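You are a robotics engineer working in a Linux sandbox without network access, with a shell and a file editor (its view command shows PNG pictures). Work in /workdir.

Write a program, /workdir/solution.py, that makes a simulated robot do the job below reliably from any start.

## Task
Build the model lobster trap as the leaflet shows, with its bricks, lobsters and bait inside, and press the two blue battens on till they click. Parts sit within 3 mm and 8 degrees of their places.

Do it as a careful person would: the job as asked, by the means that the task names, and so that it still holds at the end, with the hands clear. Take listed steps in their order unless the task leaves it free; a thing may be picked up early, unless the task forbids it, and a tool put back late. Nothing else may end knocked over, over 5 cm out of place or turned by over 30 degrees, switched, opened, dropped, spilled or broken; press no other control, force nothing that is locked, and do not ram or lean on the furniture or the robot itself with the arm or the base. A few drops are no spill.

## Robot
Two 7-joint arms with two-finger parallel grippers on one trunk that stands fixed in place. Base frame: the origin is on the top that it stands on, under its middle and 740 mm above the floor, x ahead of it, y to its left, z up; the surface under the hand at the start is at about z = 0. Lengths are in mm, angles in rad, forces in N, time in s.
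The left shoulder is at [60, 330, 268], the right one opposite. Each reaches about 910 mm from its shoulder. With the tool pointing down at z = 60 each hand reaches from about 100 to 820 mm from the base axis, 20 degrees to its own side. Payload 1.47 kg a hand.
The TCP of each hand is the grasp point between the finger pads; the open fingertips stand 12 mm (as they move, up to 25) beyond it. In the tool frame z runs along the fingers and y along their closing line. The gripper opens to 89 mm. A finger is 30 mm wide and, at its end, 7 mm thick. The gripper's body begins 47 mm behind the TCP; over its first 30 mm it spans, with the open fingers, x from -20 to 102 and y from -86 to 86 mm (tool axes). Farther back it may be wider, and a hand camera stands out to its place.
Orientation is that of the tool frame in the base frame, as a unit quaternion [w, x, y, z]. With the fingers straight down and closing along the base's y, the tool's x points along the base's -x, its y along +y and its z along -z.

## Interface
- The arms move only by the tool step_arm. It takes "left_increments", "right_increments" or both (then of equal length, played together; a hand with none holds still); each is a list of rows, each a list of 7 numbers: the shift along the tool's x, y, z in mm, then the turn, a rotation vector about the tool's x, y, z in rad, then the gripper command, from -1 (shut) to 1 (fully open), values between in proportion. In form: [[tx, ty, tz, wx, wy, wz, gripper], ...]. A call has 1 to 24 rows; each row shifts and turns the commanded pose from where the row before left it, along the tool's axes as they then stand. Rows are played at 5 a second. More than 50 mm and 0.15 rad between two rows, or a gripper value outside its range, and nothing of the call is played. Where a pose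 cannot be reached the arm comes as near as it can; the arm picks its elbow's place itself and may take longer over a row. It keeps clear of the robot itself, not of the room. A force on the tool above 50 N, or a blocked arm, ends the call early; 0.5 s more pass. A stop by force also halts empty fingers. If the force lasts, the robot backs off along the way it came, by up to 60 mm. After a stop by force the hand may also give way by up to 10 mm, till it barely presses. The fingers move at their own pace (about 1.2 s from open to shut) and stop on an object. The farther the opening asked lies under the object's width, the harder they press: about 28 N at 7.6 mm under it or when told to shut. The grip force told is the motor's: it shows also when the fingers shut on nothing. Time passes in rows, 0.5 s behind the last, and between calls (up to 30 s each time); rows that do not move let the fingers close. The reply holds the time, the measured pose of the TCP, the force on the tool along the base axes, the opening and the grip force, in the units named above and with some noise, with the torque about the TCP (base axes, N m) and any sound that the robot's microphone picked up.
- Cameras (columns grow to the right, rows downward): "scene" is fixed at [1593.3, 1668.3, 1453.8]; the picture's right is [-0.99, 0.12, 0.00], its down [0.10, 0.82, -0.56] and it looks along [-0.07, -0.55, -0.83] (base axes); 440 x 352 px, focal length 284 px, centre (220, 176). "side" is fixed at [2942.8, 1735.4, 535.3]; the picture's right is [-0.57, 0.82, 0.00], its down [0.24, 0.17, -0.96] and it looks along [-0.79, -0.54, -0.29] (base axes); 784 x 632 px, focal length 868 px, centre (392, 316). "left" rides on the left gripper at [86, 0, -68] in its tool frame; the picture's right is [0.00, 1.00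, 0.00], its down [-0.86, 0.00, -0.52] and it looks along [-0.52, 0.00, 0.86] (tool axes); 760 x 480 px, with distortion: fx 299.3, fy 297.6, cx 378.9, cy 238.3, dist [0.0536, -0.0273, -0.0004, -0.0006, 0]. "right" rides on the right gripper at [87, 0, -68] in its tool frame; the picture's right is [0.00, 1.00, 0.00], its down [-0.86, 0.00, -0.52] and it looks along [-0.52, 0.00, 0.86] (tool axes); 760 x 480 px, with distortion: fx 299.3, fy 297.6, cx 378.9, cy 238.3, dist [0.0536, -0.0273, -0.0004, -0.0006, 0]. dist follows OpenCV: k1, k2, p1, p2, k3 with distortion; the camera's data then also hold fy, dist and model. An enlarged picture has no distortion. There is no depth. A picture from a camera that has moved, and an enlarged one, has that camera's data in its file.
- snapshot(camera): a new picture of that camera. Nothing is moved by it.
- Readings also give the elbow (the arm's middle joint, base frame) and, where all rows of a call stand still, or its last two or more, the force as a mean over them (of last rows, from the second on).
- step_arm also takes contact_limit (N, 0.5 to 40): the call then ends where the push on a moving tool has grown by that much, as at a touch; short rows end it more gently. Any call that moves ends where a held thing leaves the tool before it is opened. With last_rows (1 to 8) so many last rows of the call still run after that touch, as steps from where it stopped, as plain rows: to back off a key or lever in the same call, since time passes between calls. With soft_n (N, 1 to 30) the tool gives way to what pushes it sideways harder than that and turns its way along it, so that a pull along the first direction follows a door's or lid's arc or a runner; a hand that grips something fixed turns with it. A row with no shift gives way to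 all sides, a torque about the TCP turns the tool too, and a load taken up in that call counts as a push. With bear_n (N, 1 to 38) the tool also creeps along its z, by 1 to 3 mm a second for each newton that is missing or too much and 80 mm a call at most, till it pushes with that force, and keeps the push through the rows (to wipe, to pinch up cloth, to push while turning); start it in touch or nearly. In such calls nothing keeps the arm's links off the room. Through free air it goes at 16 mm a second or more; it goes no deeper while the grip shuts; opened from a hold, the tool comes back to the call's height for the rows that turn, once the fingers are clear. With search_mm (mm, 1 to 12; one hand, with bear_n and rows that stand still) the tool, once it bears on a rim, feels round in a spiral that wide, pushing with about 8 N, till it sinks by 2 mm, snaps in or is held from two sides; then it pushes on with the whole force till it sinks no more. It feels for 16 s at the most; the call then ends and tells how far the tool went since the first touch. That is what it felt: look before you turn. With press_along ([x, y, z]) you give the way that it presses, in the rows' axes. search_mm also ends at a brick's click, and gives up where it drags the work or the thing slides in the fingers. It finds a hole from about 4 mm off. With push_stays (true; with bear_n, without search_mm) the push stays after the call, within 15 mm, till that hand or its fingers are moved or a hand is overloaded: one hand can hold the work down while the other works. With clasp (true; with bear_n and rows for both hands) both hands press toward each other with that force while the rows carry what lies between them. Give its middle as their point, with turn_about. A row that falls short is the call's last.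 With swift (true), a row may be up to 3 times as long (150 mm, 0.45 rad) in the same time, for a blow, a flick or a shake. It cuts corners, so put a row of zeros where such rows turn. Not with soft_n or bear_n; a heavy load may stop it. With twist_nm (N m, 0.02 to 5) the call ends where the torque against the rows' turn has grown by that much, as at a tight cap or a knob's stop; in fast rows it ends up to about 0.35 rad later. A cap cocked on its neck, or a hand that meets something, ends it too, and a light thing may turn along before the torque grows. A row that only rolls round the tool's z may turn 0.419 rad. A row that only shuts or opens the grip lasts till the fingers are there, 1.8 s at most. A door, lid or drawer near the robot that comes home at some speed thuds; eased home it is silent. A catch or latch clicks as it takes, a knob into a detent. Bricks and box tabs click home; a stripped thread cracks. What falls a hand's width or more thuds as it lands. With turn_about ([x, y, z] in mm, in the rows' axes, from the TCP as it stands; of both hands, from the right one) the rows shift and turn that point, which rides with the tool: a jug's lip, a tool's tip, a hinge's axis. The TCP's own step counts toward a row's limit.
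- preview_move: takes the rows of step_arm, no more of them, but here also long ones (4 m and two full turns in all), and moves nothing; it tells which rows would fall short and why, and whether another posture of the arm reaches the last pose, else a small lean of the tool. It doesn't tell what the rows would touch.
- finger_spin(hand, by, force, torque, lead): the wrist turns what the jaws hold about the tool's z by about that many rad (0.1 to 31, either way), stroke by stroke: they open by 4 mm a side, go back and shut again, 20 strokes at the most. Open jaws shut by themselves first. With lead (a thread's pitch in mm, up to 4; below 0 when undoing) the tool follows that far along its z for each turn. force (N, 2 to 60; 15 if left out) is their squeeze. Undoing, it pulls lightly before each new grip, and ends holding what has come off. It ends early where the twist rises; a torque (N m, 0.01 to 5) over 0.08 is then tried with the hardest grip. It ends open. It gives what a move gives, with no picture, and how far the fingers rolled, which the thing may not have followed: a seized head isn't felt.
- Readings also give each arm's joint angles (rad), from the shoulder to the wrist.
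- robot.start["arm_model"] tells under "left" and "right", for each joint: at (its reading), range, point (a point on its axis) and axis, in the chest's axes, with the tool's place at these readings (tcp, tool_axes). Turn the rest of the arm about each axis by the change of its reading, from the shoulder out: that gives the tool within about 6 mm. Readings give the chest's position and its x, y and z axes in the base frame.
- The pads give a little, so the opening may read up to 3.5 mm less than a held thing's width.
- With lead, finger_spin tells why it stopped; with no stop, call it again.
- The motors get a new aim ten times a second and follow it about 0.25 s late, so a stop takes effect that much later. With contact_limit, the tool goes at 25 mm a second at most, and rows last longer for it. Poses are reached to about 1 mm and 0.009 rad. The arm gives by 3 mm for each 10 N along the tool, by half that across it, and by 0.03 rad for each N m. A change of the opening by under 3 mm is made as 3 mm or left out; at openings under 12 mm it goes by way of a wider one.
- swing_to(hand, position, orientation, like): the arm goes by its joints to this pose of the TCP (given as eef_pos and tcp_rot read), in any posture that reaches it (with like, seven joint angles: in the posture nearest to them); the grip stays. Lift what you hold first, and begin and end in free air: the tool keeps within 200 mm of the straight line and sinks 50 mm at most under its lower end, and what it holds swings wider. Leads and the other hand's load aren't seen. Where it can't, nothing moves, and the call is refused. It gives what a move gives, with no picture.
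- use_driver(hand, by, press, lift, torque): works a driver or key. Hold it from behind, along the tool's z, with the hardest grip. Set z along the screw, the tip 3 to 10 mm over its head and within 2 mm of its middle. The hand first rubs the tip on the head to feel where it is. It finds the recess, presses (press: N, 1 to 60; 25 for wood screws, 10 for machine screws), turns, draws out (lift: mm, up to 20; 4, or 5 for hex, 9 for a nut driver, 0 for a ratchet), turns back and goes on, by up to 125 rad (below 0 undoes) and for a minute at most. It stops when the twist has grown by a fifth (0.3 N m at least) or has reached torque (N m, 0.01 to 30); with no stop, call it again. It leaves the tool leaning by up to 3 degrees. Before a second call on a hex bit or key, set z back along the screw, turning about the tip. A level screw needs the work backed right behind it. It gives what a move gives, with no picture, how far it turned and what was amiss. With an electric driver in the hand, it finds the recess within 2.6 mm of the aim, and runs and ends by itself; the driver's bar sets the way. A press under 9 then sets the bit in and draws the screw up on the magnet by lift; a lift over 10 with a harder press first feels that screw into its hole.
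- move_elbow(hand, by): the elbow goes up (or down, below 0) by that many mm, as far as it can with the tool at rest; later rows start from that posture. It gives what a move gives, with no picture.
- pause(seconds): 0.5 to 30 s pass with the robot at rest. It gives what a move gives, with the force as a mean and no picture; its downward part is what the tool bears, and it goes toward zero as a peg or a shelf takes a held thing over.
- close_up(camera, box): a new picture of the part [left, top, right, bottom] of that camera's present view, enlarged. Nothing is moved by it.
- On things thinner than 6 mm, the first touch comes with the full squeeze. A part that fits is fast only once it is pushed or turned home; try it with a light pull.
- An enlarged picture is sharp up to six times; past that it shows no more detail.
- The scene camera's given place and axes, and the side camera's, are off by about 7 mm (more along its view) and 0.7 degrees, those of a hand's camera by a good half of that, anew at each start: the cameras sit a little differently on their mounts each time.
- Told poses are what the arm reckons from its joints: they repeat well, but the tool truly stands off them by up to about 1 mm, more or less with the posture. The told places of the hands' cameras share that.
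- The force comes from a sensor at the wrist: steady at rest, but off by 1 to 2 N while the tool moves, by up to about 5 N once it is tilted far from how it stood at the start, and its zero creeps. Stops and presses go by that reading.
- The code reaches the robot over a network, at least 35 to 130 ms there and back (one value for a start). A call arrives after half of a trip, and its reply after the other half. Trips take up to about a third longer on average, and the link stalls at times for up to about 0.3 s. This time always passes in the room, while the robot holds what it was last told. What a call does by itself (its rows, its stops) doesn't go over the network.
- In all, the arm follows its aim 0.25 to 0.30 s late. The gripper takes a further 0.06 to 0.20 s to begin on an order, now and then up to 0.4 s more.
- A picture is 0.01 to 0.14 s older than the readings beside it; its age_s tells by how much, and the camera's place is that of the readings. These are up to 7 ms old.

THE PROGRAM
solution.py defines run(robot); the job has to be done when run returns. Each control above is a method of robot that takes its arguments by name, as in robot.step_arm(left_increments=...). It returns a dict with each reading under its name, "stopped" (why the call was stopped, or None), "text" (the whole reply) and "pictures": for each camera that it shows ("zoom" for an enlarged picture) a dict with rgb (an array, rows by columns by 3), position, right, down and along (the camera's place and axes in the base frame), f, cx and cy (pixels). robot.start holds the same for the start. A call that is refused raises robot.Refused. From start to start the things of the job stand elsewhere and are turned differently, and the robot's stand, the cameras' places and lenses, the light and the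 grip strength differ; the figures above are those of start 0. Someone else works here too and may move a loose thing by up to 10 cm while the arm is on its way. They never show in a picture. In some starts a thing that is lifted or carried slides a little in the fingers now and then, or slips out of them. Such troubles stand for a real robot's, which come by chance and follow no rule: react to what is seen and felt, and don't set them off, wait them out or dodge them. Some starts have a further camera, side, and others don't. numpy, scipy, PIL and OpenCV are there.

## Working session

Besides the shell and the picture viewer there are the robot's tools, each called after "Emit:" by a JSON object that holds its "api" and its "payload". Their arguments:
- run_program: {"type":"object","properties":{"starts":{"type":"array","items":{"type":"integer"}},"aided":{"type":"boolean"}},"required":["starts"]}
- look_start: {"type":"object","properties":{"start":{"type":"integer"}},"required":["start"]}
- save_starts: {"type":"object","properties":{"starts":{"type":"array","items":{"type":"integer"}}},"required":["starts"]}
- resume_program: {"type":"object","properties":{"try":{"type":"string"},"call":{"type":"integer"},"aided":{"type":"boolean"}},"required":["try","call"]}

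Start 0 reads:
time_s: 0.0
left_eef_pos: [413.2, 432.2, 327.1]
left_tcp_rot: [0.0, 0.001, 1.0, 0.001]
left_ft_force: [0.0, 0.0, 0.0]
left_wrist_torque: [0.0, 0.0, 0.0]
left_finger_gap: 88.8
left_gripper_force: 0.0
left_joint angles: [-0.696, -0.403, 0.337, 2.128, 0.131, 1.4, 2.731]
left_elbow: [18.1, 272.1, 557.0]
right_eef_pos: [462.1, -2.5, 317.2]
right_tcp_rot: [-0.002, 0.002, 1.0, 0.001]
right_ft_force: [0.0, 0.0, 0.0]
right_wrist_torque: [0.0, 0.0, 0.0]
right_finger_gap: 88.8
right_gripper_force: 0.0
right_joint angles: [0.442, 0.141, 0.264, 1.62, -0.033, 1.386, -2.429]
right_elbow: [136.9, -279.0, 551.0]
chest position: [0.2, 0.0, 267.9]
chest axes: [[1.0, 0.0, 0.0], [0.0, 1.0, 0.0], [0.0, 0.0, 1.0]]
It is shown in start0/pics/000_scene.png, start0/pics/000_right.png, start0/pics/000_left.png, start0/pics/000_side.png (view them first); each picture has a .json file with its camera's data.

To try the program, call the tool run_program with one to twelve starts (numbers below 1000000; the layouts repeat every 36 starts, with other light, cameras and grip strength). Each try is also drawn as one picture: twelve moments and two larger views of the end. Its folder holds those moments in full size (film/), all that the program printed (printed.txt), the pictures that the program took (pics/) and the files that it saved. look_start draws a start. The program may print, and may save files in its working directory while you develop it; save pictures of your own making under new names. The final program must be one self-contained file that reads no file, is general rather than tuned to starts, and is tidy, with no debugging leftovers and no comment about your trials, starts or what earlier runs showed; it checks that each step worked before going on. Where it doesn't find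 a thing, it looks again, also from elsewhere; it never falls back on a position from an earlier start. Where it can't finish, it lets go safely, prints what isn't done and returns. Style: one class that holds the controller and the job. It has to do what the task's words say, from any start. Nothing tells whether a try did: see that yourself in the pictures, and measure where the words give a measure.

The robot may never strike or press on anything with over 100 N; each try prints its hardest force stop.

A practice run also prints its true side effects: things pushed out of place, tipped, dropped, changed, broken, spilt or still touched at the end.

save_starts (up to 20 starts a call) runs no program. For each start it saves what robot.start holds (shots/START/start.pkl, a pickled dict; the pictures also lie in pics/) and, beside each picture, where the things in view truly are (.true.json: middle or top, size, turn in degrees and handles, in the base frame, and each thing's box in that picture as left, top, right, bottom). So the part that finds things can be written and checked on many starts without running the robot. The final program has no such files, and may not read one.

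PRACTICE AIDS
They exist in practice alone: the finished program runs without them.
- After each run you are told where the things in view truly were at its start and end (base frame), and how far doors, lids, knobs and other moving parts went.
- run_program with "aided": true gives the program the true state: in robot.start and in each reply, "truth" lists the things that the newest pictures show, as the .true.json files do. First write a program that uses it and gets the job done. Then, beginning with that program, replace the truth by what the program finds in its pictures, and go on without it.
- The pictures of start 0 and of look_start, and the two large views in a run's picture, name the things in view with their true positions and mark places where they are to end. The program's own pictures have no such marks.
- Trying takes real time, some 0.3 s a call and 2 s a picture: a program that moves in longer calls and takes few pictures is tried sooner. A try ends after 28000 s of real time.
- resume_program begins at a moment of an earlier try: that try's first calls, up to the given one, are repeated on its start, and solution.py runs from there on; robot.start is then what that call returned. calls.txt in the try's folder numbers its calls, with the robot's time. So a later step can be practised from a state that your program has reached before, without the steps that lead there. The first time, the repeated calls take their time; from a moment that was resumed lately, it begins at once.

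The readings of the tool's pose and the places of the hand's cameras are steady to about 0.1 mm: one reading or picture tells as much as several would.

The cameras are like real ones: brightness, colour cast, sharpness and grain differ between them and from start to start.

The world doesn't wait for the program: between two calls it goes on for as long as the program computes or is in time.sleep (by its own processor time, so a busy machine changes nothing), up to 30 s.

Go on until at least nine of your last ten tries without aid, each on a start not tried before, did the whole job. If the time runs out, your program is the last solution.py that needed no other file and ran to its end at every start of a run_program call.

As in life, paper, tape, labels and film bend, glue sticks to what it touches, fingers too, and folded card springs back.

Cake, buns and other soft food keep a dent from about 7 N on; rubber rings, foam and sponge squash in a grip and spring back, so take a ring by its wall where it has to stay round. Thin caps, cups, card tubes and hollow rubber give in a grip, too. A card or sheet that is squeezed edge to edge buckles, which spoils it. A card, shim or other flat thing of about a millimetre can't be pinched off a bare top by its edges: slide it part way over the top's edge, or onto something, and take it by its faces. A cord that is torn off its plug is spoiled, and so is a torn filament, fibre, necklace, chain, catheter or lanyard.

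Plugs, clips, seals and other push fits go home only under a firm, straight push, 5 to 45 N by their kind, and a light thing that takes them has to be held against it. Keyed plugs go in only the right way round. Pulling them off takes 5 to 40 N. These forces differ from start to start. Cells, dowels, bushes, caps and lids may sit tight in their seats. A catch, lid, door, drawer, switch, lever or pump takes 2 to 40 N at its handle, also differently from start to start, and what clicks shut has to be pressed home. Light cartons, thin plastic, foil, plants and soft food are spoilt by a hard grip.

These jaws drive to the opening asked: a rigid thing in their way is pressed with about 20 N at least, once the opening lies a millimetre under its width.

```bash
cd /workdir; ls -laR . | head -50; cat start0/pics/*.json; nproc; free -g; python3 -c "import cv2, scipy, numpy; print(cv2.__version__, scipy.__version__, numpy.__version__)"
```

```text
.:
total 16
drwxr-xr-x  4 agent agent 4096 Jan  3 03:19 .
drwxr-xr-x 22 root  root  4096 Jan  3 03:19 ..
drwxr-xr-x  2 agent agent 4096 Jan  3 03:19 pics
drwxr-xr-x  3 agent agent 4096 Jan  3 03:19 start0

./pics:
total 8
drwxr-xr-x 2 agent agent 4096 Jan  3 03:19 .
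drwxr-xr-x 4 agent agent 4096 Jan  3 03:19 ..

./start0:
total 12
drwxr-xr-x 3 agent agent 4096 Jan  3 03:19 .
drwxr-xr-x 4 agent agent 4096 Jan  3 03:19 ..
drwxr-xr-x 2 agent agent 4096 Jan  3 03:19 pics

./start0/pics:
total 2096
drwxr-xr-x 2 agent agent   4096 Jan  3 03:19 .
drwxr-xr-x 3 agent agent   4096 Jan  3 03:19 ..
-rw-r--r-- 1 agent agent    272 Jan  1  1970 000_left.json
-rw-r--r-- 1 agent agent 505832 Jan  1  1970 000_left.png
-rw-r--r-- 1 agent agent    272 Jan  1  1970 000_right.json
-rw-r--r-- 1 agent agent 554692 Jan  1  1970 000_right.png
-rw-r--r-- 1 agent agent    196 Jan  1  1970 000_scene.json
-rw-r--r-- 1 agent agent 308018 Jan  1  1970 000_scene.png
-rw-r--r-- 1 agent agent    196 Jan  1  1970 000_side.json
-rw-r--r-- 1 agent agent 744771 Jan  1  1970 000_side.png
{"position": [328.4, 432.3, 396.1], "right": [0.0033, 1.0, 0.001], "down": [0.8557, -0.0034, 0.5176], "along": [0.5176, -0.0008, -0.8557], "f": 299.3, "cx": 378.9, "cy": 238.3, "fy": 297.6, "dist": [0.0536, -0.0273, -0.0004, -0.0006, 0], "model": "radial", "age_s": 0.025}{"position": [375.0, -1.0, 385.8], "right": [0.0052, 1.0, 0.0021], "down": [0.8571, -0.0055, 0.5151], "along": [0.5151, -0.0008, -0.8571], "f": 299.3, "cx": 378.9, "cy": 238.3, "fy": 297.6, "dist": [0.0536, -0.0273, -0.0004, -0.0006, 0], "model": "radial", "age_s": 0.042}{"position": [1593.3, 1668.3, 1453.8], "right": [-0.9926, 0.1214, 0.0], "down": [0.1008, 0.8239, -0.5578], "along": [-0.0677, -0.5536, -0.83], "f": 283.7, "cx": 220.0, "cy": 176.0, "age_s": 0.036}{"position": [2942.8, 1735.4, 535.3], "right": [-0.5683, 0.8228, 0.0], "down": [0.2414, 0.1667, -0.956], "along": [-0.7866, -0.5433, -0.2934], "f": 868.2, "cx": 392.0, "cy": 316.0, "age_s": 0.055}2
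               total        used        free      shared  buff/cache   available
Mem:               3           0           3           0           0           3
Swap:              0           0           0
4.12.0 1.16.1 2.3.5
```

View /workdir/start0/pics/000_scene.png

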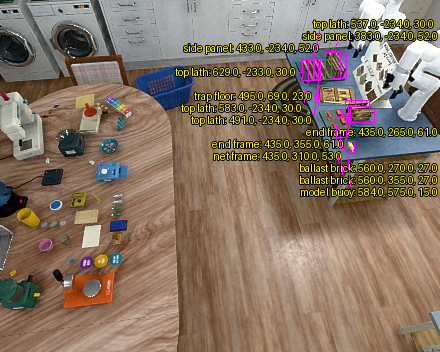

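View /workdir/start0/pics/000_right.png

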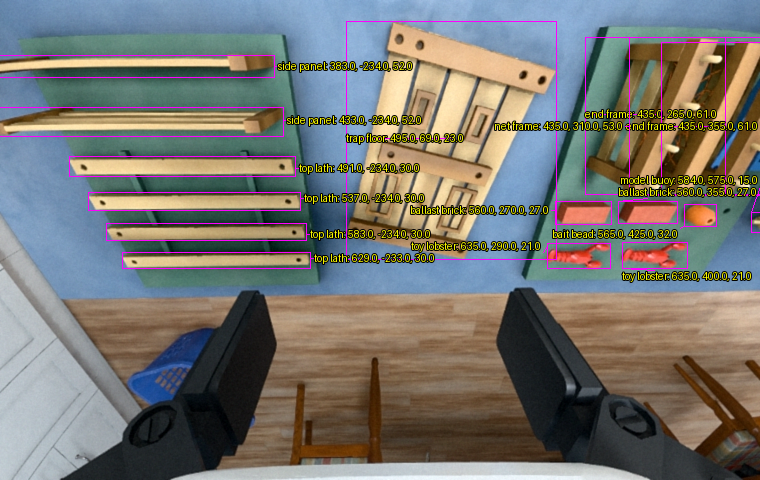

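View /workdir/start0/pics/000_left.png

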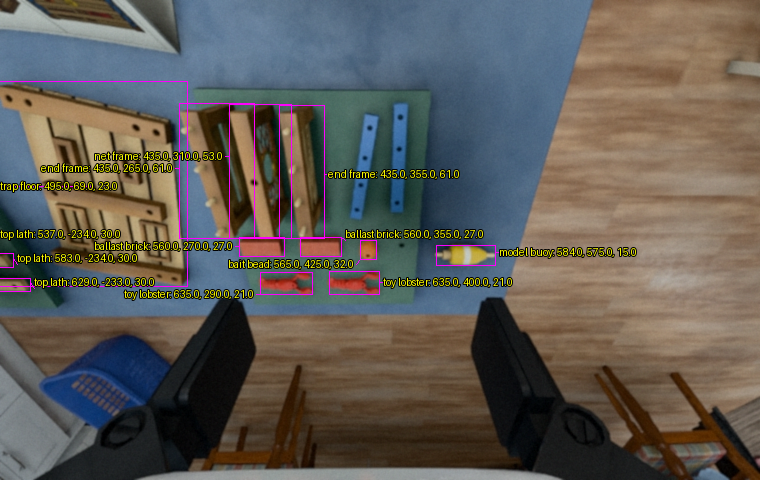

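View /workdir/start0/pics/000_side.png

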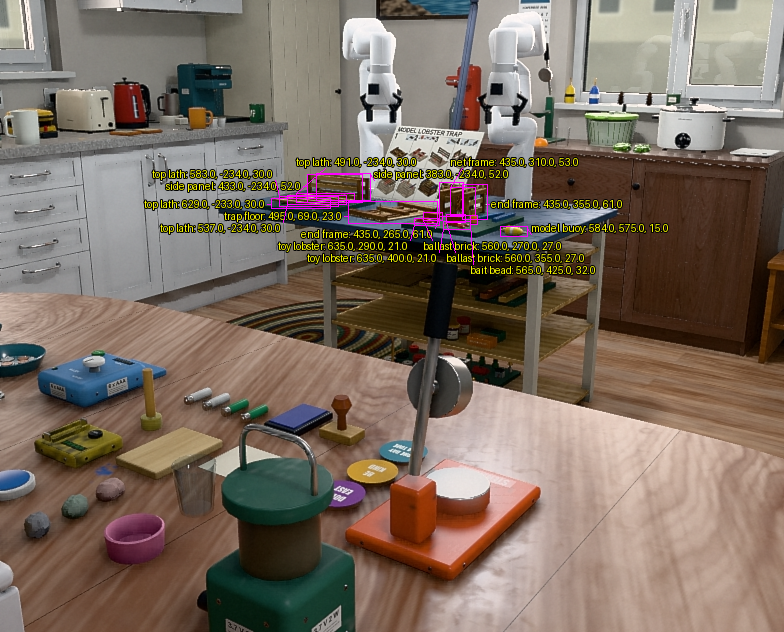

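Emit:
{"api": "save_starts", "payload": {"starts": [0,1,2,3,4,5,6,7,8,9,10,11,12,13,14,15,16,17,18,19]}}

```text
shots/0: start.pkl, pics/000_scene.true.json, pics/000_right.true.json, pics/000_left.true.json, pics/000_side.true.json
shots/1: start.pkl, pics/000_scene.true.json, pics/000_right.true.json, pics/000_left.true.json, pics/000_side.true.json
shots/2: start.pkl, pics/000_scene.true.json, pics/000_right.true.json, pics/000_left.true.json, pics/000_side.true.json
shots/3: start.pkl, pics/000_scene.true.json, pics/000_right.true.json, pics/000_left.true.json, pics/000_side.true.json
shots/4: start.pkl, pics/000_scene.true.json, pics/000_right.true.json, pics/000_left.true.json, pics/000_side.true.json
shots/5: start.pkl, pics/000_scene.true.json, pics/000_right.true.json, pics/000_left.true.json, pics/000_side.true.json
shots/6: start.pkl, pics/000_scene.true.json, pics/000_right.true.json, pics/000_left.true.json, pics/000_side.true.json
shots/7: start.pkl, pics/000_scene.true.json, pics/000_right.true.json, pics/000_left.true.json, pics/000_side.true.json
shots/8: start.pkl, pics/000_scene.true.json, pics/000_right.true.json, pics/000_left.true.json, pics/000_side.true.json
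shots/9: start.pkl, pics/000_scene.true.json, pics/000_right.true.json, pics/000_left.true.json, pics/000_side.true.json
shots/10: start.pkl, pics/000_scene.true.json, pics/000_right.true.json, pics/000_left.true.json, pics/000_side.true.json
shots/11: start.pkl, pics/000_scene.true.json, pics/000_right.true.json, pics/000_left.true.json, pics/000_side.true.json
shots/12: start.pkl, pics/000_scene.true.json, pics/000_right.true.json, pics/000_left.true.json, pics/000_side.true.json
shots/13: start.pkl, pics/000_scene.true.json, pics/000_right.true.json, pics/000_left.true.json, pics/000_side.true.json
shots/14: start.pkl, pics/000_scene.true.json, pics/000_right.true.json, pics/000_left.true.json, pics/000_side.true.json
shots/15: start.pkl, pics/000_scene.true.json, pics/000_right.true.json, pics/000_left.true.json, pics/000_side.true.json
shots/16: start.pkl, pics/000_scene.true.json, pics/000_right.true.json, pics/000_left.true.json, pics/000_side.true.json
shots/17: start.pkl, pics/000_scene.true.json, pics/000_right.true.json, pics/000_left.true.json, pics/000_side.true.json
shots/18: start.pkl, pics/000_scene.true.json, pics/000_right.true.json, pics/000_left.true.json, pics/000_side.true.json
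shots/19: start.pkl, pics/000_scene.true.json, pics/000_right.true.json, pics/000_left.true.json, pics/000_side.true.json
```

```bash
cd /workdir; cat shots/0/pics/000_right.true.json; echo; cat shots/0/pics/000_left.true.json; echo; cat shots/0/pics/000_side.true.json; python3 -c "
import pickle
s=pickle.load(open('shots/0/start.pkl','rb'))
for k,v in s.items():
    if k=='pictures':
        for c,p in v.items(): print(c,{a:(b if a!='rgb' else b.shape) for a,b in p.items()})
    else: print(k,':',v)
"
```

```text
{"time_s": 0.0, "things": [{"name": "trap floor", "centre": [495.0, 69.0, 23.0], "size": [258.0, 180.0, 46.0], "yaw": 166.0, "tilt": 0, "foot_top_z": [0.0, 46.0], "box": [346, 21, 556, 259]}, {"name": "side panel", "centre": [433.0, -234.0, 52.0], "size": [244.0, 11.0, 92.0], "yaw": 90.0, "tilt": 0, "foot_top_z": [6.0, 98.0], "box": [-12, 107, 283, 136]}, {"name": "side panel", "centre": [383.0, -234.0, 52.0], "size": [244.0, 11.0, 92.0], "yaw": 90.0, "tilt": 0, "foot_top_z": [6.0, 98.0], "box": [-23, 55, 274, 77]}, {"name": "top lath", "centre": [629.0, -233.0, 30.0], "size": [256.0, 18.0, 8.0], "yaw": 90.0, "tilt": 0, "foot_top_z": [26.0, 34.0], "box": [122, 252, 310, 268]}, {"name": "top lath", "centre": [583.0, -234.0, 30.0], "size": [256.0, 18.0, 8.0], "yaw": 90.0, "tilt": 0, "foot_top_z": [26.0, 34.0], "box": [106, 223, 306, 240]}, {"name": "top lath", "centre": [537.0, -234.0, 30.0], "size": [256.0, 18.0, 8.0], "yaw": 90.0, "tilt": 0, "foot_top_z": [26.0, 34.0], "box": [88, 192, 300, 210]}, {"name": "top lath", "centre": [491.0, -234.0, 30.0], "size": [256.0, 18.0, 8.0], "yaw": 90.0, "tilt": 0, "foot_top_z": [26.0, 34.0], "box": [69, 156, 295, 176]}, {"name": "end frame", "centre": [435.0, 265.0, 61.0], "size": [16.0, 136.0, 110.0], "yaw": 90.0, "tilt":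 0, "foot_top_z": [6.0, 116.0], "box": [585, 37, 725, 194]}, {"name": "end frame", "centre": [435.0, 355.0, 61.0], "size": [16.0, 136.0, 110.0], "yaw": 90.0, "tilt": 0, "foot_top_z": [6.0, 116.0], "box": [661, 42, 784, 194]}, {"name": "net frame", "centre": [435.0, 310.0, 53.0], "size": [16.0, 136.0, 94.0], "yaw": 90.0, "tilt": 0, "foot_top_z": [6.0, 100.0], "box": [629, 37, 773, 195]}, {"name": "ballast brick", "centre": [560.0, 270.0, 27.0], "size": [56.0, 24.0, 18.0], "yaw": 90.0, "tilt": 0, "foot_top_z": [18.0, 36.0], "box": [555, 201, 611, 224]}, {"name": "toy lobster", "centre": [635.0, 290.0, 21.0], "size": [82.0, 43.0, 24.0], "yaw": 90.0, "tilt": 0, "foot_top_z": [9.0, 33.0], "box": [547, 243, 610, 268]}, {"name": "ballast brick", "centre": [560.0, 355.0, 27.0], "size": [56.0, 24.0, 18.0], "yaw": 90.0, "tilt": 0, "foot_top_z": [18.0, 36.0], "box": [618, 201, 677, 223]}, {"name": "toy lobster", "centre": [635.0, 400.0, 21.0], "size": [82.0, 43.0, 24.0], "yaw": 90.0, "tilt": 0, "foot_top_z": [9.0, 33.0], "box": [622, 242, 687, 268]}, {"name": "bait bead", "centre": [565.0, 425.0, 32.0], "size": [24.0, 24.0, 28.0], "yaw": 90.0, "tilt": 0, "foot_top_z": [18.0, 46.0], "box": [684, 204, 716, 226]}, {"name": "model buoy", "centre": [584.0, 575.0, 15.0], "size": [30.0, 30.0, 90.0], "yaw": 179.0, "tilt": 90, "foot_top_z": [-2.0, 32.0], "box": [751, 212, 785, 232]}]}
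{"time_s": 0.0, "things": [{"name": "trap floor", "centre": [495.0, 69.0, 23.0], "size": [258.0, 180.0, 46.0], "yaw": 166.0, "tilt": 0, "foot_top_z": [0.0, 46.0], "box": [-6, 81, 187, 286]}, {"name": "side panel", "centre": [433.0, -234.0, 52.0], "size": [244.0, 11.0, 92.0], "yaw": 90.0, "tilt": 0, "foot_top_z": [6.0, 98.0]}, {"name": "side panel", "centre": [383.0, -234.0, 52.0], "size": [244.0, 11.0, 92.0], "yaw": 90.0, "tilt": 0, "foot_top_z": [6.0, 98.0]}, {"name": "top lath", "centre": [629.0, -233.0, 30.0], "size": [256.0, 18.0, 8.0], "yaw": 90.0, "tilt": 0, "foot_top_z": [26.0, 34.0], "box": [-28, 278, 30, 291]}, {"name": "top lath", "centre": [583.0, -234.0, 30.0], "size": [256.0, 18.0, 8.0], "yaw": 90.0, "tilt": 0, "foot_top_z": [26.0, 34.0], "box": [-29, 253, 13, 267]}, {"name": "top lath", "centre": [537.0, -234.0, 30.0], "size": [256.0, 18.0, 8.0], "yaw": 90.0, "tilt": 0, "foot_top_z": [26.0, 34.0], "box": [-29, 227, -6, 240]}, {"name": "top lath", "centre": [491.0, -234.0, 30.0], "size": [256.0, 18.0, 8.0], "yaw": 90.0, "tilt": 0, "foot_top_z": [26.0, 34.0]}, {"name": "end frame", "centre": [435.0, 265.0, 61.0], "size": [16.0, 136.0, 110.0], "yaw": 90.0, "tilt": 0, "foot_top_z": [6.0, 116.0], "box": [179, 103, 254, 238]}, {"name": "end frame", "centre": [435.0, 355.0, 61.0], "size": [16.0, 136.0, 110.0], "yaw": 90.0, "tilt": 0, "foot_top_z": [6.0, 116.0], "box": [279, 105, 324, 238]}, {"name": "net frame", "centre": [435.0, 310.0, 53.0], "size": [16.0, 136.0, 94.0], "yaw": 90.0, "tilt": 0, "foot_top_z": [6.0, 100.0], "box": [229, 104, 291, 238]}, {"name": "ballast brick", "centre": [560.0, 270.0, 27.0], "size": [56.0, 24.0, 18.0], "yaw": 90.0, "tilt": 0, "foot_top_z": [18.0, 36.0], "box": [239, 237, 284, 256]}, {"name": "toy lobster", "centre": [635.0, 290.0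, 21.0], "size": [82.0, 43.0, 24.0], "yaw": 90.0, "tilt": 0, "foot_top_z": [9.0, 33.0], "box": [260, 272, 312, 294]}, {"name": "ballast brick", "centre": [560.0, 355.0, 27.0], "size": [56.0, 24.0, 18.0], "yaw": 90.0, "tilt": 0, "foot_top_z": [18.0, 36.0], "box": [300, 237, 341, 256]}, {"name": "toy lobster", "centre": [635.0, 400.0, 21.0], "size": [82.0, 43.0, 24.0], "yaw": 90.0, "tilt": 0, "foot_top_z": [9.0, 33.0], "box": [329, 271, 379, 294]}, {"name": "bait bead", "centre": [565.0, 425.0, 32.0], "size": [24.0, 24.0, 28.0], "yaw": 90.0, "tilt": 0, "foot_top_z": [18.0, 46.0], "box": [360, 240, 376, 259]}, {"name": "model buoy", "centre": [584.0, 575.0, 15.0], "size": [30.0, 30.0, 90.0], "yaw": 179.0, "tilt": 90, "foot_top_z": [-2.0, 32.0], "box": [436, 245, 495, 265]}]}
{"time_s": 0.0, "things": [{"name": "trap floor", "centre": [495.0, 69.0, 23.0], "size": [258.0, 180.0, 46.0], "yaw": 166.0, "tilt": 0, "foot_top_z": [0.0, 46.0], "box": [348, 201, 437, 223]}, {"name": "side panel", "centre": [433.0, -234.0, 52.0], "size": [244.0, 11.0, 92.0], "yaw": 90.0, "tilt": 0, "foot_top_z": [6.0, 98.0], "box": [307, 174, 362, 202]}, {"name": "side panel", "centre": [383.0, -234.0, 52.0], "size": [244.0, 11.0, 92.0], "yaw": 90.0, "tilt": 0, "foot_top_z": [6.0, 98.0], "box": [316, 173, 370, 200]}, {"name": "top lath", "centre": [629.0, -233.0, 30.0], "size": [256.0, 18.0, 8.0], "yaw": 90.0, "tilt": 0, "foot_top_z": [26.0, 34.0], "box": [271, 198, 330, 208]}, {"name": "top lath", "centre": [583.0, -234.0, 30.0], "size": [256.0, 18.0, 8.0], "yaw": 90.0, "tilt": 0, "foot_top_z": [26.0, 34.0], "box": [279, 196, 338, 206]}, {"name": "top lath", "centre": [537.0, -234.0, 30.0], "size": [256.0, 18.0, 8.0], "yaw": 90.0, "tilt": 0, "foot_top_z": [26.0, 34.0], "box": [287, 195, 346, 204]}, {"name":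 "top lath", "centre": [491.0, -234.0, 30.0], "size": [256.0, 18.0, 8.0], "yaw": 90.0, "tilt": 0, "foot_top_z": [26.0, 34.0], "box": [296, 193, 354, 202]}, {"name": "end frame", "centre": [435.0, 265.0, 61.0], "size": [16.0, 136.0, 110.0], "yaw": 90.0, "tilt": 0, "foot_top_z": [6.0, 116.0], "box": [439, 182, 463, 216]}, {"name": "end frame", "centre": [435.0, 355.0, 61.0], "size": [16.0, 136.0, 110.0], "yaw": 90.0, "tilt": 0, "foot_top_z": [6.0, 116.0], "box": [462, 184, 487, 219]}, {"name": "net frame", "centre": [435.0, 310.0, 53.0], "size": [16.0, 136.0, 94.0], "yaw": 90.0, "tilt": 0, "foot_top_z": [6.0, 100.0], "box": [450, 187, 475, 215]}, {"name": "ballast brick", "centre": [560.0, 270.0, 27.0], "size": [56.0, 24.0, 18.0], "yaw": 90.0, "tilt": 0, "foot_top_z": [18.0, 36.0], "box": [423, 212, 442, 220]}, {"name": "toy lobster", "centre": [635.0, 290.0, 21.0], "size": [82.0, 43.0, 24.0], "yaw": 90.0, "tilt": 0, "foot_top_z": [9.0, 33.0], "box": [414, 218, 439, 225]}, {"name": "ballast brick", "centre": [560.0, 355.0, 27.0], "size": [56.0, 24.0, 18.0], "yaw": 90.0, "tilt": 0, "foot_top_z": [18.0, 36.0], "box": [446, 214, 465, 222]}, {"name": "toy lobster", "centre": [635.0, 400.0, 21.0], "size": [82.0, 43.0, 24.0], "yaw": 90.0, "tilt": 0, "foot_top_z": [9.0, 33.0], "box": [443, 221, 470, 229]}, {"name": "bait bead", "centre": [565.0, 425.0, 32.0], "size": [24.0, 24.0, 28.0], "yaw": 90.0, "tilt": 0, "foot_top_z": [18.0, 46.0], "box": [470, 215, 477, 224]}, {"name": "model buoy", "centre": [584.0, 575.0, 15.0], "size": [30.0, 30.0, 90.0], "yaw": 179.0, "tilt": 90, "foot_top_z": [-2.0, 32.0], "box": [500, 226, 527, 236]}]}stopped : None
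text : time_s: 0.0
left_eef_pos: [413.2, 432.2, 327.1]
left_tcp_rot: [0.0, 0.001, 1.0, 0.001]
left_ft_force: [0.0, 0.0, 0.0]
left_wrist_torque: [0.0, 0.0, 0.0]
left_finger_gap: 88.8
left_gripper_force: 0.0
left_joint angles: [-0.696, -0.403, 0.337, 2.128, 0.131, 1.4, 2.731]
left_elbow: [18.1, 272.1, 557.0]
right_eef_pos: [462.1, -2.5, 317.2]
right_tcp_rot: [-0.002, 0.002, 1.0, 0.001]
right_ft_force: [0.0, 0.0, 0.0]
right_wrist_torque: [0.0, 0.0, 0.0]
right_finger_gap: 88.8
right_gripper_force: 0.0
right_joint angles: [0.442, 0.141, 0.264, 1.62, -0.033, 1.386, -2.429]
right_elbow: [136.9, -279.0, 551.0]
chest position: [0.2, 0.0, 267.9]
chest axes: [[1.0, 0.0, 0.0], [0.0, 1.0, 0.0], [0.0, 0.0, 1.0]]
time_s : 0.0
left_eef_pos : [413.2, 432.2, 327.1]
left_tcp_rot : [0.0, 0.001, 1.0, 0.001]
left_ft_force : [0.0, 0.0, 0.0]
left_wrist_torque : [0.0, 0.0, 0.0]
left_finger_gap : 88.8
left_gripper_force : 0.0
left_joint angles : [-0.696, -0.403, 0.337, 2.128, 0.131, 1.4, 2.731]
left_elbow : [18.1, 272.1, 557.0]
right_eef_pos : [462.1, -2.5, 317.2]
right_tcp_rot : [-0.002, 0.002, 1.0, 0.001]
right_ft_force : [0.0, 0.0, 0.0]
right_wrist_torque : [0.0, 0.0, 0.0]
right_finger_gap : 88.8
right_gripper_force : 0.0
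right_joint angles : [0.442, 0.141, 0.264, 1.62, -0.033, 1.386, -2.429]
right_elbow : [136.9, -279.0, 551.0]
chest position : [0.2, 0.0, 267.9]
chest axes : [[1.0, 0.0, 0.0], [0.0, 1.0, 0.0], [0.0, 0.0, 1.0]]
scene {'position': array([1593.3, 1668.3, 1453.8]), 'right': array([-0.9926,  0.1214,  0.    ]), 'down': array([ 0.1008,  0.8239, -0.5578]), 'along': array([-0.0677, -0.5536, -0.83  ]), 'f': 283.7, 'cx': 220.0, 'cy': 176.0, 'age_s': 0.036, 'rgb': (352, 440, 3)}
right {'position': array([375. ,  -1. , 385.8]), 'right': array([0.0052, 1.    , 0.0021]), 'down': array([ 0.8571, -0.0055,  0.5151]), 'along': array([ 5.151e-01, -8.000e-04, -8.571e-01]), 'f': 299.3, 'cx': 378.9, 'cy': 238.3, 'fy': 297.6, 'dist': array([ 0.0536, -0.0273, -0.0004, -0.0006,  0.    ]), 'model': 'radial', 'age_s': 0.042, 'rgb': (480, 760, 3)}
left {'position': array([328.4, 432.3, 396.1]), 'right': array([0.0033, 1.    , 0.001 ]), 'down': array([ 0.8557, -0.0034,  0.5176]), 'along': array([ 5.176e-01, -8.000e-04, -8.557e-01]), 'f': 299.3, 'cx': 378.9, 'cy': 238.3, 'fy': 297.6, 'dist': array([ 0.0536, -0.0273, -0.0004, -0.0006,  0.    ]), 'model': 'radial', 'age_s': 0.025, 'rgb': (480, 760, 3)}
side {'position': array([2942.8, 1735.4,  535.3]), 'right': array([-0.5683,  0.8228,  0.    ]), 'down': array([ 0.2414,  0.1667, -0.956 ]), 'along': array([-0.7866, -0.5433, -0.2934]), 'f': 868.2, 'cx': 392.0, 'cy': 316.0, 'age_s': 0.055, 'rgb': (632, 784, 3)}
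arm_model : {'left': {'at': [-0.69674, -0.40387, 0.3365, 2.12756, 0.13073, 1.39888, 2.73196], 'range': [[-3.05433, 3.05433], [-2.02458, 2.05949], [-3.05433, 3.05433], [-0.05236, 3.15905], [-3.05433, 3.05433], [-1.65806, 3.10669], [-3.05433, 3.05433]], 'point': [[60.0, 330.0, 0.0], [60.0, 330.0, 0.0], [-28.3, 256.1, 269.5], [17.8, 272.0, 288.9], [343.6, 401.9, 306.1], [343.6, 401.9, 306.1], [413.3, 432.1, 209.1]], 'axis': [[0.0, 0.0, -1.0], [-0.6418, 0.7669, 0.0], [0.3014, 0.2522, -0.9195], [-0.3729, 0.9188, 0.1298], [-0.9043, -0.3912, 0.171], [-0.3968, 0.9179, 0.0013], [0.0005, -0.0012, 1.0]], 'slides': [False, False, False, False, False, False, False], 'tcp': [413.2, 432.3, 59.3], 'tool_axes': [[-1.0, 0.0017, 0.0005], [0.0017, 1.0, 0.0012], [-0.0005, 0.0012, -1.0]]}, 'right': {'at': [0.44122, 0.1412, 0.2632, 1.61967, -0.03316, 1.38649, -2.42985], 'range': [[-3.05433, 3.05433], [-2.02458, 2.05949], [-3.05433, 3.05433], [-0.05236, 3.15905], [-3.05433, 3.05433], [-1.65806, 3.10669], [-3.05433, 3.05433]], 'point': [[60.0, -330.0, 0.0], [60.0, -330.0, 0.0], [97.3, -312.4, 290.1], [136.8, -278.6, 283.0], [405.1, -52.4, 296.1], [405.1, -52.4, 296.1], [462.5, -2.7, 199.0]], 'axis': [[0.0, 0.0, 1.0], [-0.427, 0.9042, 0.0], [0.1272, 0.0601, 0.9901], [-0.6452, 0.7631, 0.0366], [0.7462, 0.6398, -0.1841], [-0.6503, 0.7597, 0.004], [-0.0033, 0.0024, -1.0]], 'slides': [False, False, False, False, False, False, False], 'tcp': [462.0, -2.4, 49.2], 'tool_axes': [[-1.0, 0.0037, 0.0033], [0.0037, 1.0, 0.0024], [-0.0033, 0.0024, -1.0]]}}
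```

Emit:
{"api": "save_starts", "payload": {"starts": [20,21,22,23,24,25,26,27,28,29,30,31,32,33,34,35]}}

```text
shots/20: start.pkl, pics/000_scene.true.json, pics/000_right.true.json, pics/000_left.true.json, pics/000_side.true.json
shots/21: start.pkl, pics/000_scene.true.json, pics/000_right.true.json, pics/000_left.true.json, pics/000_side.true.json
shots/22: start.pkl, pics/000_scene.true.json, pics/000_right.true.json, pics/000_left.true.json, pics/000_side.true.json
shots/23: start.pkl, pics/000_scene.true.json, pics/000_right.true.json, pics/000_left.true.json, pics/000_side.true.json
shots/24: start.pkl, pics/000_scene.true.json, pics/000_right.true.json, pics/000_left.true.json, pics/000_side.true.json
shots/25: start.pkl, pics/000_scene.true.json, pics/000_right.true.json, pics/000_left.true.json, pics/000_side.true.json
shots/26: start.pkl, pics/000_scene.true.json, pics/000_right.true.json, pics/000_left.true.json, pics/000_side.true.json
shots/27: start.pkl, pics/000_scene.true.json, pics/000_right.true.json, pics/000_left.true.json, pics/000_side.true.json
shots/28: start.pkl, pics/000_scene.true.json, pics/000_right.true.json, pics/000_left.true.json, pics/000_side.true.json
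shots/29: start.pkl, pics/000_scene.true.json, pics/000_right.true.json, pics/000_left.true.json, pics/000_side.true.json
shots/30: start.pkl, pics/000_scene.true.json, pics/000_right.true.json, pics/000_left.true.json, pics/000_side.true.json
shots/31: start.pkl, pics/000_scene.true.json, pics/000_right.true.json, pics/000_left.true.json, pics/000_side.true.json
shots/32: start.pkl, pics/000_scene.true.json, pics/000_right.true.json, pics/000_left.true.json, pics/000_side.true.json
shots/33: start.pkl, pics/000_scene.true.json, pics/000_right.true.json, pics/000_left.true.json, pics/000_side.true.json
shots/34: start.pkl, pics/000_scene.true.json, pics/000_right.true.json, pics/000_left.true.json, pics/000_side.true.json
shots/35: start.pkl, pics/000_scene.true.json, pics/000_right.true.json, pics/000_left.true.json, pics/000_side.true.json
```

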